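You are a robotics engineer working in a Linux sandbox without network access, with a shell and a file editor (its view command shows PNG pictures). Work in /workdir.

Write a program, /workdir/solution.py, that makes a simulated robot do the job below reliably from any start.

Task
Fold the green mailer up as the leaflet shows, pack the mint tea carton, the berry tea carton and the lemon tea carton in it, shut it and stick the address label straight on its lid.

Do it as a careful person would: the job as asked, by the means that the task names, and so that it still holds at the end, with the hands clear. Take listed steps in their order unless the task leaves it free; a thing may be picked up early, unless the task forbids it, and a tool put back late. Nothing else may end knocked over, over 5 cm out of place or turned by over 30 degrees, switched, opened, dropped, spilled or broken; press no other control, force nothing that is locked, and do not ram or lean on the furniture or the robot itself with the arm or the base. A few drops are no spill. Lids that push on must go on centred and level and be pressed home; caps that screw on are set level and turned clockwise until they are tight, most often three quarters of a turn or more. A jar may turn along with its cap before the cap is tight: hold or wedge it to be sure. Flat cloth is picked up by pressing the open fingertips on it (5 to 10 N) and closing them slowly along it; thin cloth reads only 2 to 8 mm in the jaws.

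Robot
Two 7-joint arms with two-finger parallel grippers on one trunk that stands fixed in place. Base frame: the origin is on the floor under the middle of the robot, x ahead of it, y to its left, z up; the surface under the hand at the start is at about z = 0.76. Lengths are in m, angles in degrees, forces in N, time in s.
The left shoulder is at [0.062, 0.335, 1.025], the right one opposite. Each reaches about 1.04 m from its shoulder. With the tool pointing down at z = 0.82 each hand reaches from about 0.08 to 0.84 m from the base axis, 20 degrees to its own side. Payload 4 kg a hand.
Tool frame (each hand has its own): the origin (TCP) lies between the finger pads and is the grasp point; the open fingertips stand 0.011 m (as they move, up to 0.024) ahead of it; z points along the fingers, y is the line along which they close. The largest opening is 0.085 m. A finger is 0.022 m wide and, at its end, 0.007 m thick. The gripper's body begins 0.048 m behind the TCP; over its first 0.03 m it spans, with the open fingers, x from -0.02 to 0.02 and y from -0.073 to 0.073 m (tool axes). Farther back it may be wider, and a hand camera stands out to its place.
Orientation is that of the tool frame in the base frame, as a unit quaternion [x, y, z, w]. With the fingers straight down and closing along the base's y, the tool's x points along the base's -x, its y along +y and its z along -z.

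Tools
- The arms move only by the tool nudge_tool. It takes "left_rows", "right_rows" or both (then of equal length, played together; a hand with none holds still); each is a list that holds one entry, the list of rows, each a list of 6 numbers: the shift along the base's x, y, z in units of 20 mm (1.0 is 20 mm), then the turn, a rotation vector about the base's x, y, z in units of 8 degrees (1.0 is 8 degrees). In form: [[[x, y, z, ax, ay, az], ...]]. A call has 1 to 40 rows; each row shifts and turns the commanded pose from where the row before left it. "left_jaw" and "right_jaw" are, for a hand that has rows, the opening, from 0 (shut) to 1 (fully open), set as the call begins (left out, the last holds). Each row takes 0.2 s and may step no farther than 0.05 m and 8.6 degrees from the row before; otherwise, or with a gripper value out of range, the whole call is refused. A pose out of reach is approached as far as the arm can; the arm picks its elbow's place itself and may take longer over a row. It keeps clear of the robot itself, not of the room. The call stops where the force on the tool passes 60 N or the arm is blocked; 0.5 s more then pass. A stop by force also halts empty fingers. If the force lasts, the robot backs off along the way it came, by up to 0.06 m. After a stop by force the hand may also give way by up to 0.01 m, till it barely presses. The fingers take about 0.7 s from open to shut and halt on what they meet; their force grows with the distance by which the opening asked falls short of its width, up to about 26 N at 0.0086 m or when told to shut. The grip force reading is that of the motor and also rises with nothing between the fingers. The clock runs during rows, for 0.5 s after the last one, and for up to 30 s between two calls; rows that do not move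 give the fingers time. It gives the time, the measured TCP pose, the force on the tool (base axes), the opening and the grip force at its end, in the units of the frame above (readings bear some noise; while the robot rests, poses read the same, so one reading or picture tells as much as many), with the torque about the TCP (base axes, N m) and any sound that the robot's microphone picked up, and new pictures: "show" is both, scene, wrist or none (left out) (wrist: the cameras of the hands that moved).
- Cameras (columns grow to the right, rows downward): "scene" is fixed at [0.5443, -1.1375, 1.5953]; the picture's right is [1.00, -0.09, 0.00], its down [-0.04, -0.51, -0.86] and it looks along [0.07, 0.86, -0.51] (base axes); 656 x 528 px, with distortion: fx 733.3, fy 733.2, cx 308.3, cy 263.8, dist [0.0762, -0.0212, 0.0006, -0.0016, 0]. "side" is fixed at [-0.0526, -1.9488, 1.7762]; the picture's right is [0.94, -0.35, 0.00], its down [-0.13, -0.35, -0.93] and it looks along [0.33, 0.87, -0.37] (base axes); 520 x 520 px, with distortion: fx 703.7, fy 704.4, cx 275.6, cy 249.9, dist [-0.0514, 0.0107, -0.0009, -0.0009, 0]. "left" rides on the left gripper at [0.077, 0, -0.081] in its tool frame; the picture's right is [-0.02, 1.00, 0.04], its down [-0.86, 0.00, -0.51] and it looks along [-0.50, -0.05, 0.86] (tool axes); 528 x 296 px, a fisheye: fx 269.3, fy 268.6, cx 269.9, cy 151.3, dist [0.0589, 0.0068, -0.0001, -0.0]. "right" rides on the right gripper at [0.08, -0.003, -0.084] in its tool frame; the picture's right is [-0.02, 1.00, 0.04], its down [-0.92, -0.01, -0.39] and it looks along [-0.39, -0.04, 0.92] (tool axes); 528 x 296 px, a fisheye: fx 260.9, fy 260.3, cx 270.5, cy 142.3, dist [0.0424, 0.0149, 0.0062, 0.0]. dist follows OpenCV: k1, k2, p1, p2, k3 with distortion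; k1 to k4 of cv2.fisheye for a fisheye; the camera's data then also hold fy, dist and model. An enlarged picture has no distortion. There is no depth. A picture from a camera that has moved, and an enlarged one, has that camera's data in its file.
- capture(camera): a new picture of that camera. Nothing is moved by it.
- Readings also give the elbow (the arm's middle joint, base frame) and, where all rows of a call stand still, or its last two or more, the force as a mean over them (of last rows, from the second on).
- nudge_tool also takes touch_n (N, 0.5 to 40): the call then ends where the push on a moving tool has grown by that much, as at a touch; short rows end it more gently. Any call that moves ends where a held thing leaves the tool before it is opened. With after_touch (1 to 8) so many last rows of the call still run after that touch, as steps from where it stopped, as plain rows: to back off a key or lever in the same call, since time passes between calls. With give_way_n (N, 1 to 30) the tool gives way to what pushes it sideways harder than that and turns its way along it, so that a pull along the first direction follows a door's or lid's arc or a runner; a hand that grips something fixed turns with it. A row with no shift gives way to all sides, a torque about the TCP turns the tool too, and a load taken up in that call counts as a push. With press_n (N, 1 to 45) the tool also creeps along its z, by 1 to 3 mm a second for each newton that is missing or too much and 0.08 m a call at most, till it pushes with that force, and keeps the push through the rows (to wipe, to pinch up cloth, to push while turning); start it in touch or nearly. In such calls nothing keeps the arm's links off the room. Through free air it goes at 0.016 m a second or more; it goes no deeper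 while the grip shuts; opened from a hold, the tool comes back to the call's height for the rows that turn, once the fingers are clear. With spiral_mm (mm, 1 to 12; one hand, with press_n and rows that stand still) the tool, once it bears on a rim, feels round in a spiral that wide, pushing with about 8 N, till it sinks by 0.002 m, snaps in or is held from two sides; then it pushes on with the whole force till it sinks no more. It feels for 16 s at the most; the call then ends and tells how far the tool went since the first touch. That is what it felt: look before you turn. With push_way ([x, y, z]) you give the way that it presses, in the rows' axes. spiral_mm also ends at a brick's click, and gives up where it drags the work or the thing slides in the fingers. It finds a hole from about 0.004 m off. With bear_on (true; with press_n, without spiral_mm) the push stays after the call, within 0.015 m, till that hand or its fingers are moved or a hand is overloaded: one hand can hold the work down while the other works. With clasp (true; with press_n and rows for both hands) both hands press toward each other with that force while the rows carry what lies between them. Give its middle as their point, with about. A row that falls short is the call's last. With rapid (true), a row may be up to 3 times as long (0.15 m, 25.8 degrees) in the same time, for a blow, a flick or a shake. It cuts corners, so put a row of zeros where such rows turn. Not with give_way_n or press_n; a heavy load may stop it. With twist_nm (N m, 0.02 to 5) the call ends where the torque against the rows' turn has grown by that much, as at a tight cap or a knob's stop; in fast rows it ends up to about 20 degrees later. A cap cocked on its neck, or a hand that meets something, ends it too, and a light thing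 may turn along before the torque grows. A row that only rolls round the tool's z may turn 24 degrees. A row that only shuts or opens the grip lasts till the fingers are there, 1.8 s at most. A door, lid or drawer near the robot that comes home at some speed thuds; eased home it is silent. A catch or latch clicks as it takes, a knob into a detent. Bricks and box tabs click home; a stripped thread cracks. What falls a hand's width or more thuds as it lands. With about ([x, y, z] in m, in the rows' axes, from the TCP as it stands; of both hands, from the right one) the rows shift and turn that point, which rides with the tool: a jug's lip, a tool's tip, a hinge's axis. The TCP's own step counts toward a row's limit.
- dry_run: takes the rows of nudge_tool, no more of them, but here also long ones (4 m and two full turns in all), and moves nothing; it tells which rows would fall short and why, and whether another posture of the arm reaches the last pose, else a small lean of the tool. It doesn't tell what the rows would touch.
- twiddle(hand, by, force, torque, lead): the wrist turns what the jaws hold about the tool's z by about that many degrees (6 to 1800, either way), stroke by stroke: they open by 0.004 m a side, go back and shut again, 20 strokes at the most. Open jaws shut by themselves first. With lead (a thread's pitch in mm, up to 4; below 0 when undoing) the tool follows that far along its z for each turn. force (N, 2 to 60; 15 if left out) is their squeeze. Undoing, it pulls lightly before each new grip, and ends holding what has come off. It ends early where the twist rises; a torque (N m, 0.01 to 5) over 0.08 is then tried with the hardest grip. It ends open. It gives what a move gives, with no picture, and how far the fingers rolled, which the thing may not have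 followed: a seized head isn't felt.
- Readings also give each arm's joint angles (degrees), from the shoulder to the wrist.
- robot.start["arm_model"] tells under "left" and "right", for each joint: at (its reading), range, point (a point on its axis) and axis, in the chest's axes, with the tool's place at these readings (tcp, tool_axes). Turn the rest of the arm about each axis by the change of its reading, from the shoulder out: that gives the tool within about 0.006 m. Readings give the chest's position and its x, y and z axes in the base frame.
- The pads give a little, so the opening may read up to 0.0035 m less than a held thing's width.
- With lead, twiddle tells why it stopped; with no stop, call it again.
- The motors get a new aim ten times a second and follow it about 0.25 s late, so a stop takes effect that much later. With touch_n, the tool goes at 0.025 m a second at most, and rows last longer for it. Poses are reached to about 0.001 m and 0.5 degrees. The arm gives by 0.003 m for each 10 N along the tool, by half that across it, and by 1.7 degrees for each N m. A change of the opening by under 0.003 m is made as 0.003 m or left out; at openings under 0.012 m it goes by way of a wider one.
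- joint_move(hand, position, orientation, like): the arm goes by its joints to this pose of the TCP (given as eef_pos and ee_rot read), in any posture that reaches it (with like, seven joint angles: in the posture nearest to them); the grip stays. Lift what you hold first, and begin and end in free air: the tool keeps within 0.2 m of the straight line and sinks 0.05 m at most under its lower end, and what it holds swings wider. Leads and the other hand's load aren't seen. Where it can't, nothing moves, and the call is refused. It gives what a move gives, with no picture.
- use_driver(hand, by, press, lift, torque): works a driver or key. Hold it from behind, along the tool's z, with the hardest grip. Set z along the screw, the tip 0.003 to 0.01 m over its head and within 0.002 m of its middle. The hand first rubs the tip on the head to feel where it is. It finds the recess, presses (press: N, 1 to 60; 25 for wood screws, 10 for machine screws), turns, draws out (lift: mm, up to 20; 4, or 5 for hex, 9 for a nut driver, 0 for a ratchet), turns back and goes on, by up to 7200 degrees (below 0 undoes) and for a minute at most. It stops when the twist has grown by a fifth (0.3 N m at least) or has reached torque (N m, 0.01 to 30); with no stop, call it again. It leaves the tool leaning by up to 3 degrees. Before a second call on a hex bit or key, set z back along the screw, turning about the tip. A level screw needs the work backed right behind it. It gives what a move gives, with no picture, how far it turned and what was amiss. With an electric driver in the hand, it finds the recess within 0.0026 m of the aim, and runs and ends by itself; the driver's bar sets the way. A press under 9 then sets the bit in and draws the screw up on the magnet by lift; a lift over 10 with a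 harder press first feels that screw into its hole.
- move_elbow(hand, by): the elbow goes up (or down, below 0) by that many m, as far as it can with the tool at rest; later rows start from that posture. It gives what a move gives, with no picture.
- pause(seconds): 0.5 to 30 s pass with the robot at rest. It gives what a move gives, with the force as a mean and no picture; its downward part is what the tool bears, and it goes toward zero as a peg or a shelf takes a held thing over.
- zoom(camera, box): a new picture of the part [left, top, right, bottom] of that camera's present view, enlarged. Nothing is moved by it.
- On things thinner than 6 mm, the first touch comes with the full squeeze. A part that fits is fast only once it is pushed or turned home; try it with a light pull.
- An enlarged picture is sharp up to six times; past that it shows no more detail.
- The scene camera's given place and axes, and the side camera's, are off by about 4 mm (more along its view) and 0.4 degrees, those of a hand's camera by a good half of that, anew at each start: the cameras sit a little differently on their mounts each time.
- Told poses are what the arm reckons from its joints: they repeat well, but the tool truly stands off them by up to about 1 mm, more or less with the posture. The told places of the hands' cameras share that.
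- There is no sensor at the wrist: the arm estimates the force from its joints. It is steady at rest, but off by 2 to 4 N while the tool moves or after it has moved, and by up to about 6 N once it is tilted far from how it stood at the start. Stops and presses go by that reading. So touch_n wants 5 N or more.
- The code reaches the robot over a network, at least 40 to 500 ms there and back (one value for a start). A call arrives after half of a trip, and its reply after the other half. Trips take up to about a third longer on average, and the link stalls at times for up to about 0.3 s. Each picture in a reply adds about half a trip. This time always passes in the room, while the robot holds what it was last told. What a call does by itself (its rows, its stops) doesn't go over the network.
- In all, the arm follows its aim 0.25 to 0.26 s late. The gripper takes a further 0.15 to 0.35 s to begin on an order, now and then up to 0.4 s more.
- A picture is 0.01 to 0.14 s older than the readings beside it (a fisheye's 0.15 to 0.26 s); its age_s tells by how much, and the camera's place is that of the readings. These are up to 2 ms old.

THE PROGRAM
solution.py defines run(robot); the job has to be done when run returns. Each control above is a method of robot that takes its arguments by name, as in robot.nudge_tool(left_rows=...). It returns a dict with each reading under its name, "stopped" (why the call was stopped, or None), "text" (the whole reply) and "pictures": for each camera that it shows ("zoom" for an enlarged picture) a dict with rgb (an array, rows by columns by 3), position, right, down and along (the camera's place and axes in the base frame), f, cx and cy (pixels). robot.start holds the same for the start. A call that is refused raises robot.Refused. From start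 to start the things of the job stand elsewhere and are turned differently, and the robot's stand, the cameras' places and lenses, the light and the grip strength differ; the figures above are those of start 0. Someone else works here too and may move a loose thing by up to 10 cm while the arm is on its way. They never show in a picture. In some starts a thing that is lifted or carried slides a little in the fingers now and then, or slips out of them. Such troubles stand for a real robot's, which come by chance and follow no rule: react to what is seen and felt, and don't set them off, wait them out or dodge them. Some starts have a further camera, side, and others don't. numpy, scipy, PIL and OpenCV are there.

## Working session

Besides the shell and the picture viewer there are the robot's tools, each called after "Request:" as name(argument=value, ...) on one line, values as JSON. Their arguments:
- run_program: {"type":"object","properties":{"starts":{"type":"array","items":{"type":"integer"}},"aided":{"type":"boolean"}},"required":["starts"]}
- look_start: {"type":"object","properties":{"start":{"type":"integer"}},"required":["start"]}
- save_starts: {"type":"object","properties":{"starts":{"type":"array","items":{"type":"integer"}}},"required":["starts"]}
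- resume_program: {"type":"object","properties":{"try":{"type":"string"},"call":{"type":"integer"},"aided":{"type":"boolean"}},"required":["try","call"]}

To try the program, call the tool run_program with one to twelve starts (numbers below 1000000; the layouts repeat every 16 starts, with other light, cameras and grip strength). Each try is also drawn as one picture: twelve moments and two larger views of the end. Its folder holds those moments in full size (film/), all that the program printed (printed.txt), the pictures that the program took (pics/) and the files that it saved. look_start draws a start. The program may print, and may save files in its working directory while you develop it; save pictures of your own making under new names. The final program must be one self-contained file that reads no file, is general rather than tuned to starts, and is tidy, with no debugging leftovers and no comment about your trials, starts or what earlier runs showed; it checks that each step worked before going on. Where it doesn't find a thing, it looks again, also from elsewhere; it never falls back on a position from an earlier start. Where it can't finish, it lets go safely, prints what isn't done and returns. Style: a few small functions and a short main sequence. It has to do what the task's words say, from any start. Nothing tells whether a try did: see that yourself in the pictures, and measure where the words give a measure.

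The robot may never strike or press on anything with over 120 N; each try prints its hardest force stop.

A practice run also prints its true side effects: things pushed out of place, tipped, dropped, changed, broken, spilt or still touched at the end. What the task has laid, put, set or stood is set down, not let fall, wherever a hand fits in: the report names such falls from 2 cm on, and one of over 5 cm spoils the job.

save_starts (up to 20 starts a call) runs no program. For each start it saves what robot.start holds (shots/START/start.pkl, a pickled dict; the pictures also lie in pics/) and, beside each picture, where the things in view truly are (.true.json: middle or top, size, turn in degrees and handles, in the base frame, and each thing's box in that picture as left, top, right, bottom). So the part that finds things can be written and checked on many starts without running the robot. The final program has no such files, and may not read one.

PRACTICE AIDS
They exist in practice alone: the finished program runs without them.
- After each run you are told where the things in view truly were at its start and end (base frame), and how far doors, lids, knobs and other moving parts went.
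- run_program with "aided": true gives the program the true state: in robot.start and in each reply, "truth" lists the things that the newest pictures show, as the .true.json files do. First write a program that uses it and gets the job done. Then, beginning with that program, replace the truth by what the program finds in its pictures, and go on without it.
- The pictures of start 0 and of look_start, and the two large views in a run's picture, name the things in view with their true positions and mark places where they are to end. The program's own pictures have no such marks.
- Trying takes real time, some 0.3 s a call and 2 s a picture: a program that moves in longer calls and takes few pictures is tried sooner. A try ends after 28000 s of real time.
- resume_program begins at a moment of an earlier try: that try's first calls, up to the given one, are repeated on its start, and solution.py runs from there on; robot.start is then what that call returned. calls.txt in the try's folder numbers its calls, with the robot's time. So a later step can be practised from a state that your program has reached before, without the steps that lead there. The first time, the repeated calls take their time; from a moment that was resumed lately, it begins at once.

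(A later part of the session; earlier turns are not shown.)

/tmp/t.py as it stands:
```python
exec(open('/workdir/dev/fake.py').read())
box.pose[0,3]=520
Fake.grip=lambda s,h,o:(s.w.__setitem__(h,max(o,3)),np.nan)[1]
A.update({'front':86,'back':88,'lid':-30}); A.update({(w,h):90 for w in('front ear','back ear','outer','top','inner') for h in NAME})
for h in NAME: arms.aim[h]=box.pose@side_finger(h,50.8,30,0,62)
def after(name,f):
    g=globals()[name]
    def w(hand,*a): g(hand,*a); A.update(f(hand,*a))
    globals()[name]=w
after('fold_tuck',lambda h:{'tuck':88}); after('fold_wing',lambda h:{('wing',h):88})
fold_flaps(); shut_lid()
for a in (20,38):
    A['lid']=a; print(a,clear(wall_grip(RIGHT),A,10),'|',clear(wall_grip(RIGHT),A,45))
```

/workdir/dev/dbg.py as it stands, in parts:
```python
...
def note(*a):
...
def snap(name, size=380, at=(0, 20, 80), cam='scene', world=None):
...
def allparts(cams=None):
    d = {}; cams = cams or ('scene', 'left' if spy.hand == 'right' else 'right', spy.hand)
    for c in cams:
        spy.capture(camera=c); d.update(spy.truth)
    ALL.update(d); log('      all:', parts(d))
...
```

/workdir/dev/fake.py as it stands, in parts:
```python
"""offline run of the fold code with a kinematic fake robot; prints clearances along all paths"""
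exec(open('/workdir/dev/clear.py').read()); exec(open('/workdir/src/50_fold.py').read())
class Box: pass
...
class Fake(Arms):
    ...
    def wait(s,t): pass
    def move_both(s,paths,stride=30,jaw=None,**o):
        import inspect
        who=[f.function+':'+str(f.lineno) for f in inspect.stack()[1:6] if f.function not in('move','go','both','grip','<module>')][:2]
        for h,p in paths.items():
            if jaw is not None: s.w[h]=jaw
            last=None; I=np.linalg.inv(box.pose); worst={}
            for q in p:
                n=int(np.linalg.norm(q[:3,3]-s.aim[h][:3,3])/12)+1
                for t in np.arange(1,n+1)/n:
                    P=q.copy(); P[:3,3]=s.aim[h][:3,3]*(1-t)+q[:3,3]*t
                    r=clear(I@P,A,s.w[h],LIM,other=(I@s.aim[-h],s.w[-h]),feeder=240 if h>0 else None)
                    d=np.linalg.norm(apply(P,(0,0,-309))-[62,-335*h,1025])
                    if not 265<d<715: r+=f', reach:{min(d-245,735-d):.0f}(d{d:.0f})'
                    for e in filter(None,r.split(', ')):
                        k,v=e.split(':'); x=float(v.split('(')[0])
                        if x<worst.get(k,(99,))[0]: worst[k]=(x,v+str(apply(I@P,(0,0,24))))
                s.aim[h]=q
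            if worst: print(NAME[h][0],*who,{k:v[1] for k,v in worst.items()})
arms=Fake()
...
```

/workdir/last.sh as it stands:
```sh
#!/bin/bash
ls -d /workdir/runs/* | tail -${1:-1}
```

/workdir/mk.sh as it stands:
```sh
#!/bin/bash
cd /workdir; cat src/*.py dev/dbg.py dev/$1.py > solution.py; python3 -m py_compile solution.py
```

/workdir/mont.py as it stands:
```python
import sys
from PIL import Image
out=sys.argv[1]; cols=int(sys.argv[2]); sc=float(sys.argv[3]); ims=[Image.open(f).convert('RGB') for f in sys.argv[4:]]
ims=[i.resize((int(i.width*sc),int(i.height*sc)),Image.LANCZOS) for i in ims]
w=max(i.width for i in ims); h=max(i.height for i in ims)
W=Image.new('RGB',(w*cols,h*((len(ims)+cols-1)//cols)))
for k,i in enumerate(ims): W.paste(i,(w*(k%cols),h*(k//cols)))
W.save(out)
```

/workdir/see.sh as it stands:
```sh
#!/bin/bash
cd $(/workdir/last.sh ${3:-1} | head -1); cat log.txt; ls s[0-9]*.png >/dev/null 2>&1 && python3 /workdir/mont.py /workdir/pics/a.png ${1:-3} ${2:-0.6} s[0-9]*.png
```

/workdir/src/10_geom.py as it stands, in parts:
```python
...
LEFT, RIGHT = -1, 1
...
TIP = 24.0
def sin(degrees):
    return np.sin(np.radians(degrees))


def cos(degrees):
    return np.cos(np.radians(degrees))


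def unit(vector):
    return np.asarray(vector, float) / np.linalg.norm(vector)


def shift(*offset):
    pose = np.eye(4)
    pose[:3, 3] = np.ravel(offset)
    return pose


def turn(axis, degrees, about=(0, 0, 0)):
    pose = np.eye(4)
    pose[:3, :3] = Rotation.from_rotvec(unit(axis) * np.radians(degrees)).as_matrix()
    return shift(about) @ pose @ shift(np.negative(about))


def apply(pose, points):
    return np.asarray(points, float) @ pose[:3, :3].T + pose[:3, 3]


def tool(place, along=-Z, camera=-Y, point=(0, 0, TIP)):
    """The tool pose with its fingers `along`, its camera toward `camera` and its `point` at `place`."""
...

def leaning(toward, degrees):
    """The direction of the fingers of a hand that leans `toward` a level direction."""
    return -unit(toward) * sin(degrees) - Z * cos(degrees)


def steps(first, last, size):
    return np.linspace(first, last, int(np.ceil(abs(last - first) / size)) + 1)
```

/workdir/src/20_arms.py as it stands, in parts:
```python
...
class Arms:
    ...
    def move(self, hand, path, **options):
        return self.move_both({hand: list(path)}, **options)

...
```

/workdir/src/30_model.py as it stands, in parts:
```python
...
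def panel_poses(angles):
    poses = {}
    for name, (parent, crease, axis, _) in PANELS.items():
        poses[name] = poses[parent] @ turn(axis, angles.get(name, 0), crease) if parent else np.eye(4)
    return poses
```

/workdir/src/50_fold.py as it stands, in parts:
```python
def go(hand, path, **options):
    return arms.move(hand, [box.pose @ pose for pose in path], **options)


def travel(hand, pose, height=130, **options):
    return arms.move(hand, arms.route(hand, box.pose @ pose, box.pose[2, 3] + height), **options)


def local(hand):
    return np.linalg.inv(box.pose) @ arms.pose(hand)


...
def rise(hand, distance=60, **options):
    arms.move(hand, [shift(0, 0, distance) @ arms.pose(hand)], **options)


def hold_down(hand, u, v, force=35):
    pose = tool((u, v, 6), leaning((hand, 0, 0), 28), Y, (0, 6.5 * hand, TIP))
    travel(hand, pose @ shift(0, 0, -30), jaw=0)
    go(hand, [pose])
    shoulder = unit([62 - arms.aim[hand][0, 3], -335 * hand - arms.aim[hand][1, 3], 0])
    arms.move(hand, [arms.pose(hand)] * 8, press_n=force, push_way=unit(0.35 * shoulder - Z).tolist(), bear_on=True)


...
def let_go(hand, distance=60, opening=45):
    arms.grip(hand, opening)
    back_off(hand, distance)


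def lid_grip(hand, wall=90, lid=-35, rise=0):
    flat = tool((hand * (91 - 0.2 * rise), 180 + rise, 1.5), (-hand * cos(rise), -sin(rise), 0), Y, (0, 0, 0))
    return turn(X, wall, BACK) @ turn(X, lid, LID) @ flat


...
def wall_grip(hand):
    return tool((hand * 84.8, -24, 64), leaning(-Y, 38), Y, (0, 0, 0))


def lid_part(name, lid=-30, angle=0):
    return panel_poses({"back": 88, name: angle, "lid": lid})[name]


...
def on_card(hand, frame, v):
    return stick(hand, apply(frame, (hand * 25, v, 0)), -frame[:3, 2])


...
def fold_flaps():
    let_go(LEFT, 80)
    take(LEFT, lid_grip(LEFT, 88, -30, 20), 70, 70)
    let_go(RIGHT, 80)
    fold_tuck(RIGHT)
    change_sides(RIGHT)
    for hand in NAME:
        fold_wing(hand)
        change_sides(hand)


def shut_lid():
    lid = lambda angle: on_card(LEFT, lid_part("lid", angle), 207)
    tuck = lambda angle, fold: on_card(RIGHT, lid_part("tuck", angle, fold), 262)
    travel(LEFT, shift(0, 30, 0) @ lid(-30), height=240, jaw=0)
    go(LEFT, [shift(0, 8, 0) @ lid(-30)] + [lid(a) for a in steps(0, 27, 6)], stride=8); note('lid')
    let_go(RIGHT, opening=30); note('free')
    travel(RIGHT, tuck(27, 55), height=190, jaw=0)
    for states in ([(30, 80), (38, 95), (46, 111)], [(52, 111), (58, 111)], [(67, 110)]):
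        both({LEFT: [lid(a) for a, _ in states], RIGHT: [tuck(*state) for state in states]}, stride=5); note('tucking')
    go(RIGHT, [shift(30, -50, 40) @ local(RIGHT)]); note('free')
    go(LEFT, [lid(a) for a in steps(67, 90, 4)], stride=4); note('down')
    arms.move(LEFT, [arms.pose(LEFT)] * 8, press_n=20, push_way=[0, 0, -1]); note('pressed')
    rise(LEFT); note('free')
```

```bash
cd /workdir
python3 - <<'E'
s=open('src/50_fold.py').read()
i=s.index("def shut_lid")
s=s[:i]+'''def press(hand, force, **options):
    """Presses straight down; the slant of the push makes up for the way the arm gives."""
    shoulder = unit([62 - arms.aim[hand][0, 3], -335 * hand - arms.aim[hand][1, 3], 0])
    arms.move(hand, [arms.pose(hand)] * 8, press_n=force, push_way=unit(0.35 * shoulder - Z).tolist(), **options)


def pin_box(hand):
    pose = tool((hand * 83.5, 15, 76), leaning(hand * X, 20), hand * X, (-11, 0, TIP))
    travel(hand, shift(hand * 10, 0, 15) @ pose, height=110, jaw=0)
    go(hand, [pose])
    press(hand, 28, bear_on=True); note('pinned', apply(local(hand), (-11, 0, TIP)))


def shut_lid(hand):
    def at(lid, lean, opening, gap=0):
        place = apply(lid_part("lid", lid), (0, 192, -gap))
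        return tool(place, leaning(-Y, lean), hand * X, (0, -hand * opening / 2, fingertip(opening)))
    travel(hand, at(-30, -12, 85, 25), height=260, jaw=85)
    go(hand, [at(-30, -12, 85, 12)] + [at(a, np.interp(a, [0, 40], [-12, 5]), 85) for a in steps(-10, 40, 6)], stride=8); note('lid')
    for opening in (75, 65, 55, 45):
        go(hand, [at(40, 5, opening)] * 2, jaw=opening, stride=3); note(opening)
    go(hand, [at(a, a - 35, 45) for a in steps(40, 66, 4)], stride=5); note('tucked'); snap('tucked')
    go(hand, [at(a, np.interp(a, [66, 76], [31, -5]), 45) for a in steps(66, 88, 2)], stride=4); note('down')
    press(hand, 25); note('pressed')
    rise(hand); note('free')
'''
s=s.replace('''    shoulder = unit([62 - arms.aim[hand][0, 3], -335 * hand - arms.aim[hand][1, 3], 0])
    arms.move(hand, [arms.pose(hand)] * 8, press_n=force, push_way=unit(0.35 * shoulder - Z).tolist(), bear_on=True)
''','''    press(hand, force, bear_on=True)
''')
open('src/50_fold.py','w').write(s)
g=open('src/10_geom.py').read()
g=g.replace("def leaning(",'''def fingertip(opening):
    """How far the fingertips stand ahead of the TCP."""
    return np.interp(opening, [0, 30, 51, 70, 85], [24, 23.5, 21, 16, 11])


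def leaning(''')
open('src/10_geom.py','w').write(g)
E
cat > dev/x2.py <<'E'
N0 = 181
LIMIT = 20
def main():
    z = box.pose[2, 3]; box.pose = shift(520, 0, z) @ turn(Z, -90); note('start')
    let_go(RIGHT, opening=30)
    pin_box(RIGHT)
    shut_lid(LEFT); rise(RIGHT, 150); arms.wait(3); snap('shut')
E
python3 - <<'E'
exec(open('/workdir/src/10_geom.py').read())
for hand in (-1,1):
    T=tool((0,0,0),-Z,hand*X,(0,-hand*40,0)); print(hand,T[:3,3])
E
./mk.sh x2
```

```text
-1 [  0. -40.   0.]
1 [  0. -40.   0.]
```

Request:
resume_program(try="026_start4", call=181, aided=true)

```text
start 4: the program ran to its end; ended at 547 s after 12 calls; force stops 0; side effects: parcel right side is still touched; parcel right roll is still touched; picture: runs/027_start4/film.png
truly, at the start (base frame, m): green mailer middle [0.508, -0.015, 0.769], turned -87.0 degrees; mint tea carton middle [0.686, 0.309, 0.784], turned -83.0 degrees; green mailer inside top [0.512, -0.014, 0.77], turned -87.0 degrees; berry tea carton middle [0.533, 0.317, 0.784], turned 121.0 degrees; lemon tea carton middle [0.619, 0.327, 0.784], turned 86.0 degrees; address label middle [0.482, -0.356, 0.843], turned -75.0 degrees; green mailer right front ear middle [0.427, -0.127, 0.769], turned to -0.0 degrees (shut 90.0, open 0.0); green mailer right outer wall middle [0.514, -0.137, 0.769], turned to -0.0 degrees (shut 90.0, open 0.0); green mailer right wall top middle [0.516, -0.174, 0.769], turned to 0.0 degrees (shut 90.0, open 0.0); green mailer left inner wall middle [0.499, 0.182, 0.769], turned to 0.0 degrees (shut 90.0, open 0.0); green mailer front wall middle [0.421, -0.019, 0.769], turned to 0.0 degrees (shut 90.0, open 0.0); green mailer right inner wall middle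 [0.517, -0.211, 0.769], turned to 0.0 degrees (shut 90.0, open 0.0); green mailer left wall top middle [0.501, 0.145, 0.769], turned to 0.0 degrees (shut 90.0, open 0.0); tea carton board middle [0.606, 0.322, 0.771], turned 88.0 degrees; green mailer right back ear middle [0.6, -0.119, 0.769], turned to 0.0 degrees (shut 90.0, open 0.0); green mailer left outer wall middle [0.503, 0.108, 0.769], turned to -0.0 degrees (shut 90.0, open 0.0)
truly, at the end (base frame, m): green mailer middle [0.521, 0.002, 0.769], turned -90.0 degrees; mint tea carton middle [0.686, 0.309, 0.784], turned -83.0 degrees; green mailer inside top [0.525, 0.002, 0.77], turned -90.0 degrees; berry tea carton middle [0.533, 0.317, 0.784], turned 121.0 degrees; lemon tea carton middle [0.619, 0.327, 0.784], turned 86.0 degrees; address label middle [0.482, -0.356, 0.843], turned -75.0 degrees; green mailer right wall top middle [0.522, -0.084, 0.837], turned to 82.2 degrees (shut 90.0, open 0.0); green mailer right outer wall middle [0.522, -0.087, 0.803], turned to 89.6 degrees (shut 90.0, open 0.0); green mailer right inner wall middle [0.522, -0.08, 0.804], turned to 97.1 degrees (shut 90.0, open 0.0); green mailer right lid wing middle [0.584, -0.076, 0.894], turned to 86.8 degrees (shut 90.0, open 0.0); green mailer right front ear middle [0.492, -0.084, 0.801], turned to 89.5 degrees (shut 90.0, open 0.0); green mailer tuck flap middle [0.608, 0.002, 0.942], turned to 88.0 degrees (shut 90.0, open 0.0); green mailer back wall middle [0.575, 0.002, 0.803], turned to 90.2 degrees (shut 90.0, open 0.0); green mailer lid middle [0.604, 0.002, 0.88], turned to -33.9 degrees (shut 90.0, open 0.0); green mailer front wall middle [0.467, 0.001, 0.802], turned to 89.7 degrees (shut 90.0, open 0.0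); green mailer left lid wing middle [0.583, 0.08, 0.894], turned to 86.8 degrees (shut 90.0, open 0.0)
truly, parts that move: green mailer right front ear turns from 90 (shut) to 0 (open) degrees: -0 at the start, -0 to 90 on the way, 89.5 at the end; green mailer right outer wall turns from 90 (shut) to 0 (open) degrees: -0 at the start, -0 to 90.3 on the way, 89.6 at the end; green mailer right wall top turns from 90 (shut) to 0 (open) degrees: 0 at the start, 0 to 94.9 on the way, 82.2 at the end; green mailer left inner wall turns from 90 (shut) to 0 (open) degrees: 0 at the start, 0 to 106.7 on the way, 96.7 at the end; green mailer front wall turns from 90 (shut) to 0 (open) degrees: 0 at the start, 0 to 89.7 on the way, 89.7 at the end; green mailer right inner wall turns from 90 (shut) to 0 (open) degrees: 0 at the start, 0 to 109.4 on the way, 97.1 at the end; green mailer left wall top turns from 90 (shut) to 0 (open) degrees: 0 at the start, 0 to 98.1 on the way, 82.7 at the end; green mailer right back ear turns from 90 (shut) to 0 (open) degrees: 0 at the start, 0 to 90 on the way, 89.5 at the end
```

```bash
cd /workdir && ./see.sh | sed -E 's/ [LR]o=(89|90|91)//g; s/ [LR](i=9.|t=8.)//g'
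```

```text
#181 527s start r F(-3,1,0) e(0,0,0) w9.6 box(0,1,2,0,t1) F=90
#186 538s pinned [83.2 14.1 72.3] r F(-1,0,30) e(0,0,0) w0.0 box(-1,1,2,0,t0) Rw=87
   ! 187 nudge_tool ['left hand out of reach, approached as far as the arm can: row 21 (row 21: joint 6 at its end (1 is at the shoulder); short by 0.008 m and 6.0 degrees)']
<run_path>.Unfinished: a hand could not reach its place ['run575', 'main591', 'shut_lid490', 'travel202', 'move135', 'move_both127']
      all: B=90 F=90 Lw=87 lid=-34 Rw=87 tuck=88
```

```bash
cd /workdir && python3 - <<'E'
s=open('src/50_fold.py').read()
s=s.replace('''    travel(hand, at(-30, -12, 85, 25), height=260, jaw=85)
    go(hand, [at(-30, -12, 85, 12)] + [at(a, np.interp(a, [0, 40], [-12, 5]), 85) for a in steps(-10, 40, 6)], stride=8); note('lid')
''','''    travel(hand, at(10, 0, 85), height=210, jaw=85)
    go(hand, [at(a, a / 8, 85) for a in steps(10, 40, 6)], stride=8); note('lid')
''')
s=s.replace('''def shut_lid(hand):''','''def tip_lid(hand):
    at = lambda angle: on_card(hand, lid_part("lid", angle), 207)
    travel(hand, shift(0, 30, 0) @ at(-34), height=240, jaw=0)
    go(hand, [shift(0, 8, 0) @ at(-34)] + [at(a) for a in steps(0, 52, 6)], stride=8); note('lid')
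    arms.wait(5)
    go(hand, [at(a) for a in steps(52, 10, 8)]); note('free')


def shut_lid(hand):''')
open('src/50_fold.py','w').write(s)
f=open('dev/fake.py').read()
f=f.replace('''                    for e in filter(''','''                    wv=apply(P,(0,0,-309))-[62,-335*h,1025]; al=np.degrees(np.arccos(np.clip((d*d+314**2-421**2)/(2*d*314),-1,1)))
                    j6=np.degrees(np.arccos(wv@P[:3,2]/d))-al
                    if j6>100: r+=f', j6:{117-j6:.0f}(j{j6:.0f})'
                    for e in filter(''')
open('dev/fake.py','w').write(f)
E
sed -i 's/    shut_lid(LEFT);/    tip_lid(LEFT); shut_lid(LEFT);/' dev/x2.py; ./mk.sh x2
sed -i 's/^fold_flaps(); shut_lid()/fold_flaps(); let_go(RIGHT); pin_box(RIGHT); tip_lid(LEFT); shut_lid(LEFT)/' /tmp/t.py; python3 /tmp/t.py | grep -oE "^[lr] [a-z_]+:[0-9]+ [a-z_]+:[0-9]+|'(reach|j6|OTHER)': '[^']*'" | grep -B1 -E "reach|j6|OTHER" | grep -v "^--"
```

```text
l travel:8 shut_lid:304
'OTHER': '2(smallbox)[  0. -34.  88.]'
l press:282 shut_lid:310
'OTHER': '2(smallbox)[  0. -36.  76.]'
l rise:20 shut_lid:311
'OTHER': '2(smallbox)[  0. -36.  86.]'
```

Request:
resume_program(try="026_start4", call=181, aided=true)

```text
start 4: the program ran to its end; ended at 553 s after 13 calls; force stops 0; side effects: parcel is still touched; parcel left side is still touched; parcel left inner is still touched; parcel front is still touched; picture: runs/028_start4/film.png
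truly, at the start (base frame, m): green mailer middle [0.508, -0.015, 0.769], turned -87.0 degrees; mint tea carton middle [0.686, 0.309, 0.784], turned -83.0 degrees; green mailer inside top [0.512, -0.014, 0.77], turned -87.0 degrees; berry tea carton middle [0.533, 0.317, 0.784], turned 121.0 degrees; lemon tea carton middle [0.619, 0.327, 0.784], turned 86.0 degrees; address label middle [0.482, -0.356, 0.843], turned -75.0 degrees; green mailer right front ear middle [0.427, -0.127, 0.769], turned to -0.0 degrees (shut 90.0, open 0.0); green mailer right outer wall middle [0.514, -0.137, 0.769], turned to -0.0 degrees (shut 90.0, open 0.0); green mailer right wall top middle [0.516, -0.174, 0.769], turned to 0.0 degrees (shut 90.0, open 0.0); green mailer left inner wall middle [0.499, 0.182, 0.769], turned to 0.0 degrees (shut 90.0, open 0.0); green mailer front wall middle [0.421, -0.019, 0.769], turned to 0.0 degrees (shut 90.0, open 0.0); green mailer right inner wall middle [0.517, -0.211, 0.769], turned to 0.0 degrees (shut 90.0, open 0.0); green mailer left wall top middle [0.501, 0.145, 0.769], turned to 0.0 degrees (shut 90.0, open 0.0); tea carton board middle [0.606, 0.322, 0.771], turned 88.0 degrees; green mailer right back ear middle [0.6, -0.119, 0.769], turned to 0.0 degrees (shut 90.0, open 0.0); green mailer left outer wall middle [0.503, 0.108, 0.769], turned to -0.0 degrees (shut 90.0, open 0.0)
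truly, at the end (base frame, m): green mailer middle [0.529, -0.069, 0.917], turned -73.0 degrees; mint tea carton middle [0.686, 0.309, 0.784], turned -83.0 degrees; green mailer inside top [0.533, -0.069, 0.916], turned -73.0 degrees; berry tea carton middle [0.533, 0.317, 0.784], turned 121.0 degrees; address label middle [0.482, -0.356, 0.843], turned -75.0 degrees; green mailer left wall top middle [0.551, 0.037, 0.904], turned to 77.9 degrees (shut 90.0, open 0.0); green mailer left inner wall middle [0.532, 0.016, 0.888], turned to 102.4 degrees (shut 90.0, open 0.0); green mailer left outer wall middle [0.529, 0.02, 0.883], turned to 90.4 degrees (shut 90.0, open 0.0); green mailer front wall middle [0.508, -0.036, 0.968], turned to 89.6 degrees (shut 90.0, open 0.0); green mailer left lid wing middle [0.633, 0.053, 0.9], turned to 86.1 degrees (shut 90.0, open 0.0); green mailer back wall middle [0.591, -0.061, 0.903], turned to 90.0 degrees (shut 90.0, open 0.0); green mailer lid middle [0.66, -0.021, 0.927], turned to -32.6 degrees (shut 90.0, open 0.0); green mailer right back ear middle [0.592, -0.121, 0.967], turned to 89.5 degrees (shut 90.0, open 0.0); green mailer right inner wall middle [0.57, -0.11, 0.985], turned to 97.1 degrees (shut 90.0, open 0.0); green mailer right wall top middle [0.591, -0.093, 1.005], turned to 82.2 degrees (shut 90.0, open 0.0); green mailer right front ear middle [0.546, -0.107, 1.004], turned to 89.5 degrees (shut 90.0, open 0.0)
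truly, parts that move: green mailer right front ear turns from 90 (shut) to 0 (open) degrees: -0 at the start, -0 to 89.5 on the way, 89.5 at the end; green mailer right outer wall turns from 90 (shut) to 0 (open) degrees: -0 at the start, -0 to 89.7 on the way, 89.6 at the end; green mailer right wall top turns from 90 (shut) to 0 (open) degrees: 0 at the start, 0 to 82.2 on the way, 82.2 at the end; green mailer left inner wall turns from 90 (shut) to 0 (open) degrees: 0 at the start, 0 to 103.1 on the way, 102.4 at the end; green mailer front wall turns from 90 (shut) to 0 (open) degrees: 0 at the start, 0 to 89.7 on the way, 89.6 at the end; green mailer right inner wall turns from 90 (shut) to 0 (open) degrees: 0 at the start, 0 to 98.2 on the way, 97.1 at the end; green mailer left wall top turns from 90 (shut) to 0 (open) degrees: 0 at the start, 0 to 83.6 on the way, 77.9 at the end; green mailer right back ear turns from 90 (shut) to 0 (open) degrees: 0 at the start, 0 to 89.5 on the way, 89.5 at the end
```

```bash
cd /workdir && ./see.sh | sed -E 's/ [LR]o=(89|90|91)//g; s/ [LR](i=9.|t=8.)//g'
```

```text
#181 527s start r F(-3,1,0) e(0,0,0) w9.6 box(0,1,2,0,t1)
#186 538s pinned [84.  13.  72.1] r F(-2,1,29) e(0,0,0) w0.0 box(-1,1,2,0,t0) Rw=87
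#188 549s lid l F(-0,9,3) e(-3,7,6) w15.2 box(69,10,150,17,t58) B=90 F=90 Li=102 Lw=86 Lt=78 lid=-33
<run_path>.Unfinished: box off ['run583', 'main599', 'tip_lid489', 'note548']
      all: B=90 F=90 Li=102 Lw=86 Lt=78 lid=-33
```

```bash
cd /workdir && sed -i 's/    let_go(RIGHT, opening=30)/    let_go(LEFT, opening=30); let_go(RIGHT, opening=30)/' dev/x2.py; ./mk.sh x2
```

```text
(no output)
```

Request:
resume_program(try="026_start4", call=181, aided=true)

```text
start 4: the program ran to its end; ended at 595 s after 33 calls; force stops 0; side effects: parcel lid is still touched; picture: runs/029_start4/film.png
truly, at the start (base frame, m): green mailer middle [0.508, -0.015, 0.769], turned -87.0 degrees; mint tea carton middle [0.686, 0.309, 0.784], turned -83.0 degrees; green mailer inside top [0.512, -0.014, 0.77], turned -87.0 degrees; berry tea carton middle [0.533, 0.317, 0.784], turned 121.0 degrees; lemon tea carton middle [0.619, 0.327, 0.784], turned 86.0 degrees; address label middle [0.482, -0.356, 0.843], turned -75.0 degrees; green mailer right front ear middle [0.427, -0.127, 0.769], turned to -0.0 degrees (shut 90.0, open 0.0); green mailer right outer wall middle [0.514, -0.137, 0.769], turned to -0.0 degrees (shut 90.0, open 0.0); green mailer right wall top middle [0.516, -0.174, 0.769], turned to 0.0 degrees (shut 90.0, open 0.0); green mailer left inner wall middle [0.499, 0.182, 0.769], turned to 0.0 degrees (shut 90.0, open 0.0); green mailer front wall middle [0.421, -0.019, 0.769], turned to 0.0 degrees (shut 90.0, open 0.0); green mailer right inner wall middle [0.517, -0.211, 0.769], turned to 0.0 degrees (shut 90.0, open 0.0); green mailer left wall top middle [0.501, 0.145, 0.769], turned to 0.0 degrees (shut 90.0, open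 0.0); tea carton board middle [0.606, 0.322, 0.771], turned 88.0 degrees; green mailer right back ear middle [0.6, -0.119, 0.769], turned to 0.0 degrees (shut 90.0, open 0.0); green mailer left outer wall middle [0.503, 0.108, 0.769], turned to -0.0 degrees (shut 90.0, open 0.0)
truly, at the end (base frame, m): green mailer middle [0.518, 0.0, 0.769], turned -89.0 degrees; mint tea carton middle [0.686, 0.309, 0.784], turned -83.0 degrees; berry tea carton middle [0.533, 0.317, 0.784], turned 121.0 degrees; lemon tea carton middle [0.619, 0.327, 0.784], turned 86.0 degrees; address label middle [0.482, -0.356, 0.843], turned -75.0 degrees; green mailer tuck flap middle [0.471, 0.0, 0.901], turned to 71.4 degrees (shut 90.0, open 0.0); green mailer lid middle [0.535, 0.001, 0.875], turned to 41.8 degrees (shut 90.0, open 0.0); green mailer right lid wing middle [0.517, -0.078, 0.858], turned to 88.2 degrees (shut 90.0, open 0.0); green mailer left lid wing middle [0.515, 0.078, 0.858], turned to 88.2 degrees (shut 90.0, open 0.0); green mailer right wall top middle [0.519, -0.085, 0.837], turned to 82.2 degrees (shut 90.0, open 0.0); green mailer front wall middle [0.463, 0.0, 0.802], turned to 89.7 degrees (shut 90.0, open 0.0); green mailer left wall top middle [0.516, 0.085, 0.837], turned to 83.6 degrees (shut 90.0, open 0.0); green mailer back wall middle [0.571, 0.001, 0.803], turned to 91.1 degrees (shut 90.0, open 0.0); green mailer left inner wall middle [0.517, 0.082, 0.804], turned to 95.8 degrees (shut 90.0, open 0.0); green mailer right outer wall middle [0.519, -0.088, 0.803], turned to 89.6 degrees (shut 90.0, open 0.0); green mailer left outer wall middle [0.516, 0.089, 0.803], turned to 89.6 degrees (shut 90.0, open 0.0)
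truly, parts that move: green mailer right front ear turns from 90 (shut) to 0 (open) degrees: -0 at the start, -0 to 89.9 on the way, 89.8 at the end; green mailer right outer wall turns from 90 (shut) to 0 (open) degrees: -0 at the start, -0 to 90.3 on the way, 89.6 at the end; green mailer right wall top turns from 90 (shut) to 0 (open) degrees: 0 at the start, 0 to 82.2 on the way, 82.2 at the end; green mailer left inner wall turns from 90 (shut) to 0 (open) degrees: 0 at the start, 0 to 96.7 on the way, 95.8 at the end; green mailer front wall turns from 90 (shut) to 0 (open) degrees: 0 at the start, 0 to 89.7 on the way, 89.7 at the end; green mailer right inner wall turns from 90 (shut) to 0 (open) degrees: 0 at the start, 0 to 98.2 on the way, 97.1 at the end; green mailer left wall top turns from 90 (shut) to 0 (open) degrees: 0 at the start, 0 to 83.6 on the way, 83.6 at the end; green mailer right back ear turns from 90 (shut) to 0 (open) degrees: 0 at the start, 0 to 90 on the way, 90 at the end
```

```bash
cd /workdir && ./see.sh | sed -E 's/ [LR]o=(89|90|91)//g; s/ [LR](i=9.|t=8.)//g'
```

```text
#181 527s start r F(-3,1,0) e(0,0,0) w9.6 box(0,1,2,0,t1)
#188 541s pinned [84.3 13.9 72.2] r F(-2,-1,30) e(0,0,0) w0.0 box(0,2,2,0,t0) Rw=87
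#190 552s lid l F(-0,2,2) e(0,1,0) w0.0 box(0,2,2,0,t0) Lw=88 lid=48 Rw=89 tuck=88
#192 560s free l F(1,-2,-2) e(-1,-1,-1) w0.0 box(0,2,2,0,t0) B=91 Lw=87 lid=18 Rw=87 tuck=88
#194 567s lid l F(-0,3,0) e(0,1,1) w85.2 box(0,1,2,0,t0) F=90 Lw=88 lid=33 Rw=88 tuck=88
#195 568s 75 l F(-2,-0,0) e(-0,1,-0) w75.7 box(0,1,2,0,t0) F=90 Lw=88 lid=34 Rw=89 tuck=88
#196 570s 65 l F(0,6,1) e(1,3,2) w69.9 box(0,1,2,0,t0) Lw=87 lid=29 Rw=88 tuck=95
#197 571s 55 l F(4,11,2) e(0,4,2) w66.4 box(0,0,2,1,t0) Lw=87 lid=24 Rw=87 tuck=102
#198 572s 45 l F(4,11,2) e(0,-0,1) w66.4 box(0,0,2,1,t0) Lw=87 lid=23 Rw=87 tuck=102
#199 576s tucked l F(3,8,12) e(1,-1,4) w66.4 box(0,0,2,1,t0) F=90 Lw=88 lid=49 Rw=89 tuck=102
      all: B=91 F=90 Lw=88 lid=49 Rw=89 tuck=102
#205 582s down l F(-6,-13,47) e(-0,-2,21) w87.2 box(0,0,2,1,t0) B=83 F=90 Lw=88 lid=60 Rw=88 tuck=56
#206 585s pressed l F(-9,-9,32) e(0,0,0) w86.8 box(0,0,2,1,t0) B=83 F=90 Lw=88 lid=57 Rw=88 tuck=58
   ! 207 nudge_tool ['stopped in row 2 (left hand): the held thing left the tool; the commanded pose is now the measured one']
#207 586s free l F(-0,0,-2) e(0,0,0) w56.4 box(-0,-1,2,1,t0) B=91 F=90 Lw=88 lid=40 Rw=88 tuck=71
      all: B=91 F=90 Lw=88 lid=42 Rw=88 tuck=71
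```

```bash
cd /workdir && python3 - <<'E'
s=open('src/50_fold.py').read()
i=s.index("def shut_lid")
s=s[:i]+'''def astride(hand, lid, tuck, lean=None, opening=42):
    """The pose with one fingertip on the lid and the other on its tuck flap, or off it at a given `lean`."""
    on_flap = 37 * np.array([cos(tuck), sin(tuck)])
    slant = np.degrees(np.arcsin(on_flap[1] / opening))
    on_lid = apply(lid_part("lid", lid), (0, 228.5 + on_flap[0] - opening * cos(slant), 0))
    along = leaning(-Y, lid - 90 + slant if lean is None else lean)
    return tool(on_lid, along, hand * X, (0, -hand * opening / 2, fingertip(opening)))


def shut_lid(hand):
    travel(hand, astride(hand, 5, 88), height=215, jaw=42)
    for state in [(20, 88), (30, 96), (38, 106), (46, 113), (55, 113), (66, 113)]:
        go(hand, [astride(hand, *state)], stride=5); note(state)
    go(hand, [astride(hand, a, 113, np.interp(a, [66, 76], [30, -5])) for a in steps(66, 88, 2)], stride=4); note('down')
    press(hand, 25); note('pressed')
    rise(hand); note('free')
'''
s=s.replace('''panel_poses({"back": 88, name: angle, "lid": lid})''','''panel_poses({"back": 90, name: angle, "lid": lid})''').replace("def lid_part(name, lid=-30,","def lid_part(name, lid=-32,").replace("lid_grip(LEFT, 88, -30, 20)","lid_grip(LEFT, 90, -32, 20)").replace("steps(0, 52, 6)","steps(0, 50, 6)").replace("steps(52, 10, 8)","steps(50, 10, 8)")
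open('src/50_fold.py','w').write(s)
E
./mk.sh x2
```

```text
(no output)
```

Request:
resume_program(try="026_start4", call=181, aided=true)

```text
start 4: the program ran to its end; ended at 571 s after 18 calls; force stops 0; side effects: parcel right side is still touched; parcel right roll is still touched; picture: runs/030_start4/film.png
truly, at the start (base frame, m): green mailer middle [0.508, -0.015, 0.769], turned -87.0 degrees; mint tea carton middle [0.686, 0.309, 0.784], turned -83.0 degrees; green mailer inside top [0.512, -0.014, 0.77], turned -87.0 degrees; berry tea carton middle [0.533, 0.317, 0.784], turned 121.0 degrees; lemon tea carton middle [0.619, 0.327, 0.784], turned 86.0 degrees; address label middle [0.482, -0.356, 0.843], turned -75.0 degrees; green mailer right front ear middle [0.427, -0.127, 0.769], turned to -0.0 degrees (shut 90.0, open 0.0); green mailer right outer wall middle [0.514, -0.137, 0.769], turned to -0.0 degrees (shut 90.0, open 0.0); green mailer right wall top middle [0.516, -0.174, 0.769], turned to 0.0 degrees (shut 90.0, open 0.0); green mailer left inner wall middle [0.499, 0.182, 0.769], turned to 0.0 degrees (shut 90.0, open 0.0); green mailer front wall middle [0.421, -0.019, 0.769], turned to 0.0 degrees (shut 90.0, open 0.0); green mailer right inner wall middle [0.517, -0.211, 0.769], turned to 0.0 degrees (shut 90.0, open 0.0); green mailer left wall top middle [0.501, 0.145, 0.769], turned to 0.0 degrees (shut 90.0, open 0.0); tea carton board middle [0.606, 0.322, 0.771], turned 88.0 degrees; green mailer right back ear middle [0.6, -0.119, 0.769], turned to 0.0 degrees (shut 90.0, open 0.0); green mailer left outer wall middle [0.503, 0.108, 0.769], turned to -0.0 degrees (shut 90.0, open 0.0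)
truly, at the end (base frame, m): green mailer middle [0.522, 0.0, 0.769], turned -90.0 degrees; mint tea carton middle [0.686, 0.309, 0.784], turned -83.0 degrees; berry tea carton middle [0.533, 0.317, 0.784], turned 121.0 degrees; address label middle [0.482, -0.356, 0.843], turned -75.0 degrees; green mailer right wall top middle [0.522, -0.085, 0.837], turned to 82.1 degrees (shut 90.0, open 0.0); green mailer right lid wing middle [0.533, -0.079, 0.877], turned to 87.0 degrees (shut 90.0, open 0.0); green mailer right outer wall middle [0.522, -0.089, 0.803], turned to 90.2 degrees (shut 90.0, open 0.0); green mailer tuck flap middle [0.509, 0.0, 0.925], turned to 88.0 degrees (shut 90.0, open 0.0); green mailer lid middle [0.556, 0.0, 0.886], turned to 19.9 degrees (shut 90.0, open 0.0); green mailer back wall middle [0.575, 0.0, 0.803], turned to 90.7 degrees (shut 90.0, open 0.0); green mailer left lid wing middle [0.533, 0.078, 0.877], turned to 87.2 degrees (shut 90.0, open 0.0); green mailer front wall middle [0.467, -0.001, 0.802], turned to 89.7 degrees (shut 90.0, open 0.0); green mailer left wall top middle [0.521, 0.085, 0.837], turned to 83.5 degrees (shut 90.0, open 0.0); green mailer left inner wall middle [0.521, 0.081, 0.804], turned to 95.8 degrees (shut 90.0, open 0.0); green mailer left outer wall middle [0.521, 0.088, 0.803], turned to 89.6 degrees (shut 90.0, open 0.0); green mailer left front ear middle [0.491, 0.085, 0.801], turned to 89.5 degrees (shut 90.0, open 0.0)
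truly, parts that move: green mailer right front ear turns from 90 (shut) to 0 (open) degrees: -0 at the start, -0 to 89.8 on the way, 89.8 at the end; green mailer right outer wall turns from 90 (shut) to 0 (open) degrees: -0 at the start, -0 to 90.3 on the way, 90.2 at the end; green mailer right wall top turns from 90 (shut) to 0 (open) degrees: 0 at the start, 0 to 82.2 on the way, 82.1 at the end; green mailer left inner wall turns from 90 (shut) to 0 (open) degrees: 0 at the start, 0 to 96.7 on the way, 95.8 at the end; green mailer front wall turns from 90 (shut) to 0 (open) degrees: 0 at the start, 0 to 89.7 on the way, 89.7 at the end; green mailer right inner wall turns from 90 (shut) to 0 (open) degrees: 0 at the start, 0 to 98.2 on the way, 97.2 at the end; green mailer left wall top turns from 90 (shut) to 0 (open) degrees: 0 at the start, 0 to 83.6 on the way, 83.5 at the end; green mailer right back ear turns from 90 (shut) to 0 (open) degrees: 0 at the start, 0 to 90 on the way, 90 at the end
```

```bash
cd /workdir && ./see.sh 1 1 | sed -E 's/ [LR]o=(89|90|91)//g; s/ [LR](i=9.|t=8.)//g'
```

```text
#181 527s start r F(-3,1,0) e(0,0,0) w9.6 box(0,1,2,0,t1)
#188 541s pinned [84.3 13.9 72.2] r F(-2,-1,30) e(0,0,0) w0.0 box(0,2,2,0,t0) Rw=87
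#190 552s lid l F(0,1,0) e(0,0,-0) w0.0 box(0,2,2,0,t0) Lw=88 lid=50 Rw=89 tuck=88
#192 560s free l F(-0,-1,-3) e(0,-0,-0) w0.0 box(0,2,2,0,t0) B=91 Lw=87 lid=20 Rw=87 tuck=88
   ! 193 nudge_tool ['left hand out of reach, approached as far as the arm can: row 16 (row 16: joint 6 at its end (1 is at the shoulder); short by 0.003 m and 5.0 degrees)']
<run_path>.Unfinished: a hand could not reach its place ['run587', 'main603', 'shut_lid504', 'travel202', 'move135', 'move_both127']
      all: B=91 F=90 Lw=87 lid=20 Rw=87 tuck=88
```

```bash
cd /workdir && python3 - <<'E'
s=open('src/50_fold.py').read()
s=s.replace('''    along = leaning(-Y, lid - 90 + slant if lean is None else lean)
    return tool(on_lid, along, hand * X, (0, -hand * opening / 2, fingertip(opening)))''','''    along = leaning(-Y, lid - 90 + slant if lean is None else lean) - 0.45 * hand * X
    return tool(on_lid, along, hand * X, (11, -hand * opening / 2, fingertip(opening)))''')
s=s.replace("astride(hand, 5, 88), height=215","astride(hand, 8, 88, -12), height=210")
open('src/50_fold.py','w').write(s)
E
./mk.sh x2; sed -i 's/if j6>100/if j6>95/' dev/fake.py
python3 /tmp/t.py | grep -oE "^[lr] [a-z_]+:[0-9]+ [a-z_]+:[0-9]+|'(reach|j6|OTHER)': '[^']*'" | grep -B1 -E "reach|j6|OTHER" | grep -v "^--"
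```

```text
(no output)
```

Request:
resume_program(try="026_start4", call=181, aided=true)

```text
start 4: the program ran to its end; ended at 593 s after 29 calls; force stops 0; side effects: none; picture: runs/031_start4/film.png
truly, at the start (base frame, m): green mailer middle [0.508, -0.015, 0.769], turned -87.0 degrees; mint tea carton middle [0.686, 0.309, 0.784], turned -83.0 degrees; green mailer inside top [0.512, -0.014, 0.77], turned -87.0 degrees; berry tea carton middle [0.533, 0.317, 0.784], turned 121.0 degrees; lemon tea carton middle [0.619, 0.327, 0.784], turned 86.0 degrees; address label middle [0.482, -0.356, 0.843], turned -75.0 degrees; green mailer right front ear middle [0.427, -0.127, 0.769], turned to -0.0 degrees (shut 90.0, open 0.0); green mailer right outer wall middle [0.514, -0.137, 0.769], turned to -0.0 degrees (shut 90.0, open 0.0); green mailer right wall top middle [0.516, -0.174, 0.769], turned to 0.0 degrees (shut 90.0, open 0.0); green mailer left inner wall middle [0.499, 0.182, 0.769], turned to 0.0 degrees (shut 90.0, open 0.0); green mailer front wall middle [0.421, -0.019, 0.769], turned to 0.0 degrees (shut 90.0, open 0.0); green mailer right inner wall middle [0.517, -0.211, 0.769], turned to 0.0 degrees (shut 90.0, open 0.0); green mailer left wall top middle [0.501, 0.145, 0.769], turned to 0.0 degrees (shut 90.0, open 0.0); tea carton board middle [0.606, 0.322, 0.771], turned 88.0 degrees; green mailer right back ear middle [0.6, -0.119, 0.769], turned to 0.0 degrees (shut 90.0, open 0.0); green mailer left outer wall middle [0.503, 0.108, 0.769], turned to -0.0 degrees (shut 90.0, open 0.0)
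truly, at the end (base frame, m): green mailer middle [0.521, -0.001, 0.769], turned -90.0 degrees; mint tea carton middle [0.686, 0.309, 0.784], turned -83.0 degrees; berry tea carton middle [0.533, 0.317, 0.784], turned 121.0 degrees; lemon tea carton middle [0.619, 0.327, 0.784], turned 86.0 degrees; address label middle [0.482, -0.356, 0.843], turned -75.0 degrees; green mailer lid middle [0.523, -0.001, 0.848], turned to 76.1 degrees (shut 90.0, open 0.0); green mailer tuck flap middle [0.471, -0.001, 0.829], turned to 100.9 degrees (shut 90.0, open 0.0); green mailer front wall middle [0.467, -0.001, 0.802], turned to 89.2 degrees (shut 90.0, open 0.0); green mailer left wall top middle [0.521, 0.084, 0.837], turned to 83.5 degrees (shut 90.0, open 0.0); green mailer left lid wing middle [0.517, 0.076, 0.824], turned to 88.9 degrees (shut 90.0, open 0.0); green mailer right wall top middle [0.522, -0.086, 0.837], turned to 82.2 degrees (shut 90.0, open 0.0); green mailer right lid wing middle [0.518, -0.079, 0.824], turned to 88.9 degrees (shut 90.0, open 0.0); green mailer left front ear middle [0.491, 0.084, 0.802], turned to 89.5 degrees (shut 90.0, open 0.0); green mailer left inner wall middle [0.521, 0.08, 0.804], turned to 95.8 degrees (shut 90.0, open 0.0); green mailer left outer wall middle [0.521, 0.087, 0.803], turned to 89.6 degrees (shut 90.0, open 0.0); green mailer back wall middle [0.575, -0.001, 0.803], turned to 91.1 degrees (shut 90.0, open 0.0)
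truly, parts that move: green mailer right front ear turns from 90 (shut) to 0 (open) degrees: -0 at the start, -0 to 89.9 on the way, 89.9 at the end; green mailer right outer wall turns from 90 (shut) to 0 (open) degrees: -0 at the start, -0 to 90.3 on the way, 90.3 at the end; green mailer right wall top turns from 90 (shut) to 0 (open) degrees: 0 at the start, 0 to 82.2 on the way, 82.2 at the end; green mailer left inner wall turns from 90 (shut) to 0 (open) degrees: 0 at the start, 0 to 96.7 on the way, 95.8 at the end; green mailer front wall turns from 90 (shut) to 0 (open) degrees: 0 at the start, 0 to 89.7 on the way, 89.2 at the end; green mailer right inner wall turns from 90 (shut) to 0 (open) degrees: 0 at the start, 0 to 98.2 on the way, 97.2 at the end; green mailer left wall top turns from 90 (shut) to 0 (open) degrees: 0 at the start, 0 to 83.6 on the way, 83.5 at the end; green mailer right back ear turns from 90 (shut) to 0 (open) degrees: 0 at the start, 0 to 90 on the way, 90 at the end
```

```bash
cd /workdir && ./see.sh 1 1 | sed -E 's/ [LR]o=(89|90|91)//g; s/ [LR](i=9.|t=8.)//g'
```

```text
#181 527s start r F(-3,1,0) e(0,0,0) w9.6 box(0,1,2,0,t1)
#188 541s pinned [84.3 13.9 72.2] r F(-2,-1,30) e(0,0,0) w0.0 box(0,2,2,0,t0) Rw=87
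#190 552s lid l F(0,1,0) e(0,0,-0) w0.0 box(0,2,2,0,t0) Lw=88 lid=50 Rw=89 tuck=88
#192 560s free l F(-0,-2,-2) e(0,0,-0) w0.0 box(0,2,2,0,t0) B=91 Lw=87 lid=20 Rw=87 tuck=88
#194 566s (20, 88) l F(0,1,0) e(-0,-1,0) w42.4 box(0,2,2,0,t0) B=91 Lw=87 lid=20 Rw=87 tuck=88
#195 568s (30, 96) l F(-0,-1,1) e(0,1,-0) w42.4 box(0,2,2,0,t0) B=91 Lw=87 lid=28 Rw=88 tuck=95
#196 570s (38, 106) l F(-1,0,2) e(-0,0,-1) w42.4 box(0,2,2,0,t0) Lw=88 lid=37 Rw=89 tuck=105
#197 572s (46, 113) l F(-1,1,1) e(-0,0,-0) w42.8 box(0,2,2,0,t0) F=90 Lw=88 lid=44 Rw=89 tuck=111
#198 574s (55, 113) l F(2,1,0) e(1,-0,1) w42.8 box(0,2,2,0,t0) F=90 Lw=88 lid=53 Rw=89 tuck=111
#199 576s (66, 113) l F(2,3,1) e(0,0,-0) w42.8 box(0,2,2,0,t0) F=90 Lw=89 lid=63 Rw=89 tuck=112
#200 580s down l F(-1,-1,3) e(-1,0,0) w42.0 box(0,2,2,0,t0) F=89 lid=86 Rw=89 tuck=93
#201 582s pressed l F(5,5,23) e(0,0,0) w44.5 box(0,2,2,0,t0) F=89 lid=91 Rw=89 tuck=90
#202 584s free l F(-1,-1,-2) e(-5,-8,-17) w42.0 box(0,2,2,0,t0) F=89 lid=76 Rw=89 tuck=101
      all: B=91 F=89 Lw=89 lid=76 Rw=89 tuck=101
```

```bash
cd /workdir
cat > dev/x2.py <<'E'
N0 = 181
LIMIT = 20
def main():
    z = box.pose[2, 3]; box.pose = shift(520, 0, z) @ turn(Z, -90); note('start')
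    let_go(LEFT, opening=30); let_go(RIGHT, opening=30)
    pin_box(RIGHT)
    tip_lid(LEFT); shut_lid(LEFT)
    for f, t in ((20, 8), (40, 25)):
        p = tool((0, -42, 105), leaning(-X, 20), Y)
        travel(LEFT, p, jaw=0); go(LEFT, [shift(0, 0, -31) @ p], stride=5)
        press(LEFT, f, bear_on=True); note('pressed'); arms.wait(t); note('held'); rise(LEFT, 40, stride=3); arms.wait(3); note('free'); allparts()
    rise(RIGHT, 200); rise(LEFT, 120); snap('shut', 200, (0, 0, 40))
E
./mk.sh x2
```

```text
(no output)
```

Request:
resume_program(try="026_start4", call=181, aided=true)

```text
start 4: the program ran to its end; ended at 659 s after 47 calls; force stops 0; side effects: none; picture: runs/032_start4/film.png
truly, at the start (base frame, m): green mailer middle [0.508, -0.015, 0.769], turned -87.0 degrees; mint tea carton middle [0.686, 0.309, 0.784], turned -83.0 degrees; green mailer inside top [0.512, -0.014, 0.77], turned -87.0 degrees; berry tea carton middle [0.533, 0.317, 0.784], turned 121.0 degrees; lemon tea carton middle [0.619, 0.327, 0.784], turned 86.0 degrees; address label middle [0.482, -0.356, 0.843], turned -75.0 degrees; green mailer right front ear middle [0.427, -0.127, 0.769], turned to -0.0 degrees (shut 90.0, open 0.0); green mailer right outer wall middle [0.514, -0.137, 0.769], turned to -0.0 degrees (shut 90.0, open 0.0); green mailer right wall top middle [0.516, -0.174, 0.769], turned to 0.0 degrees (shut 90.0, open 0.0); green mailer left inner wall middle [0.499, 0.182, 0.769], turned to 0.0 degrees (shut 90.0, open 0.0); green mailer front wall middle [0.421, -0.019, 0.769], turned to 0.0 degrees (shut 90.0, open 0.0); green mailer right inner wall middle [0.517, -0.211, 0.769], turned to 0.0 degrees (shut 90.0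, open 0.0); green mailer left wall top middle [0.501, 0.145, 0.769], turned to 0.0 degrees (shut 90.0, open 0.0); tea carton board middle [0.606, 0.322, 0.771], turned 88.0 degrees; green mailer right back ear middle [0.6, -0.119, 0.769], turned to 0.0 degrees (shut 90.0, open 0.0); green mailer left outer wall middle [0.503, 0.108, 0.769], turned to -0.0 degrees (shut 90.0, open 0.0)
truly, at the end (base frame, m): green mailer middle [0.521, 0.0, 0.769], turned -90.0 degrees; mint tea carton middle [0.686, 0.309, 0.784], turned -83.0 degrees; berry tea carton middle [0.533, 0.317, 0.784], turned 121.0 degrees; lemon tea carton middle [0.619, 0.327, 0.784], turned 86.0 degrees; address label middle [0.482, -0.356, 0.843], turned -75.0 degrees; green mailer lid middle [0.523, 0.0, 0.847], turned to 78.0 degrees (shut 90.0, open 0.0); green mailer tuck flap middle [0.471, 0.0, 0.826], turned to 99.7 degrees (shut 90.0, open 0.0); green mailer left wall top middle [0.521, 0.085, 0.837], turned to 83.6 degrees (shut 90.0, open 0.0); green mailer left lid wing middle [0.518, 0.077, 0.822], turned to 88.9 degrees (shut 90.0, open 0.0); green mailer front wall middle [0.467, 0.0, 0.802], turned to 89.3 degrees (shut 90.0, open 0.0); green mailer right wall top middle [0.522, -0.085, 0.837], turned to 82.2 degrees (shut 90.0, open 0.0); green mailer right lid wing middle [0.518, -0.078, 0.822], turned to 88.9 degrees (shut 90.0, open 0.0); green mailer left inner wall middle [0.521, 0.081, 0.804], turned to 95.8 degrees (shut 90.0, open 0.0); green mailer left outer wall middle [0.521, 0.088, 0.803], turned to 89.6 degrees (shut 90.0, open 0.0); green mailer back wall middle [0.575, 0.0, 0.803], turned to 91.1 degrees (shut 90.0, open 0.0); green mailer right inner wall middle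 [0.522, -0.082, 0.804], turned to 97.1 degrees (shut 90.0, open 0.0)
truly, parts that move: green mailer right front ear turns from 90 (shut) to 0 (open) degrees: -0 at the start, -0 to 89.9 on the way, 89.5 at the end; green mailer right outer wall turns from 90 (shut) to 0 (open) degrees: -0 at the start, -0 to 90.3 on the way, 89.6 at the end; green mailer right wall top turns from 90 (shut) to 0 (open) degrees: 0 at the start, 0 to 82.2 on the way, 82.2 at the end; green mailer left inner wall turns from 90 (shut) to 0 (open) degrees: 0 at the start, 0 to 96.7 on the way, 95.8 at the end; green mailer front wall turns from 90 (shut) to 0 (open) degrees: 0 at the start, 0 to 89.7 on the way, 89.3 at the end; green mailer right inner wall turns from 90 (shut) to 0 (open) degrees: 0 at the start, 0 to 98.2 on the way, 97.1 at the end; green mailer left wall top turns from 90 (shut) to 0 (open) degrees: 0 at the start, 0 to 83.6 on the way, 83.6 at the end; green mailer right back ear turns from 90 (shut) to 0 (open) degrees: 0 at the start, 0 to 90 on the way, 90 at the end
```

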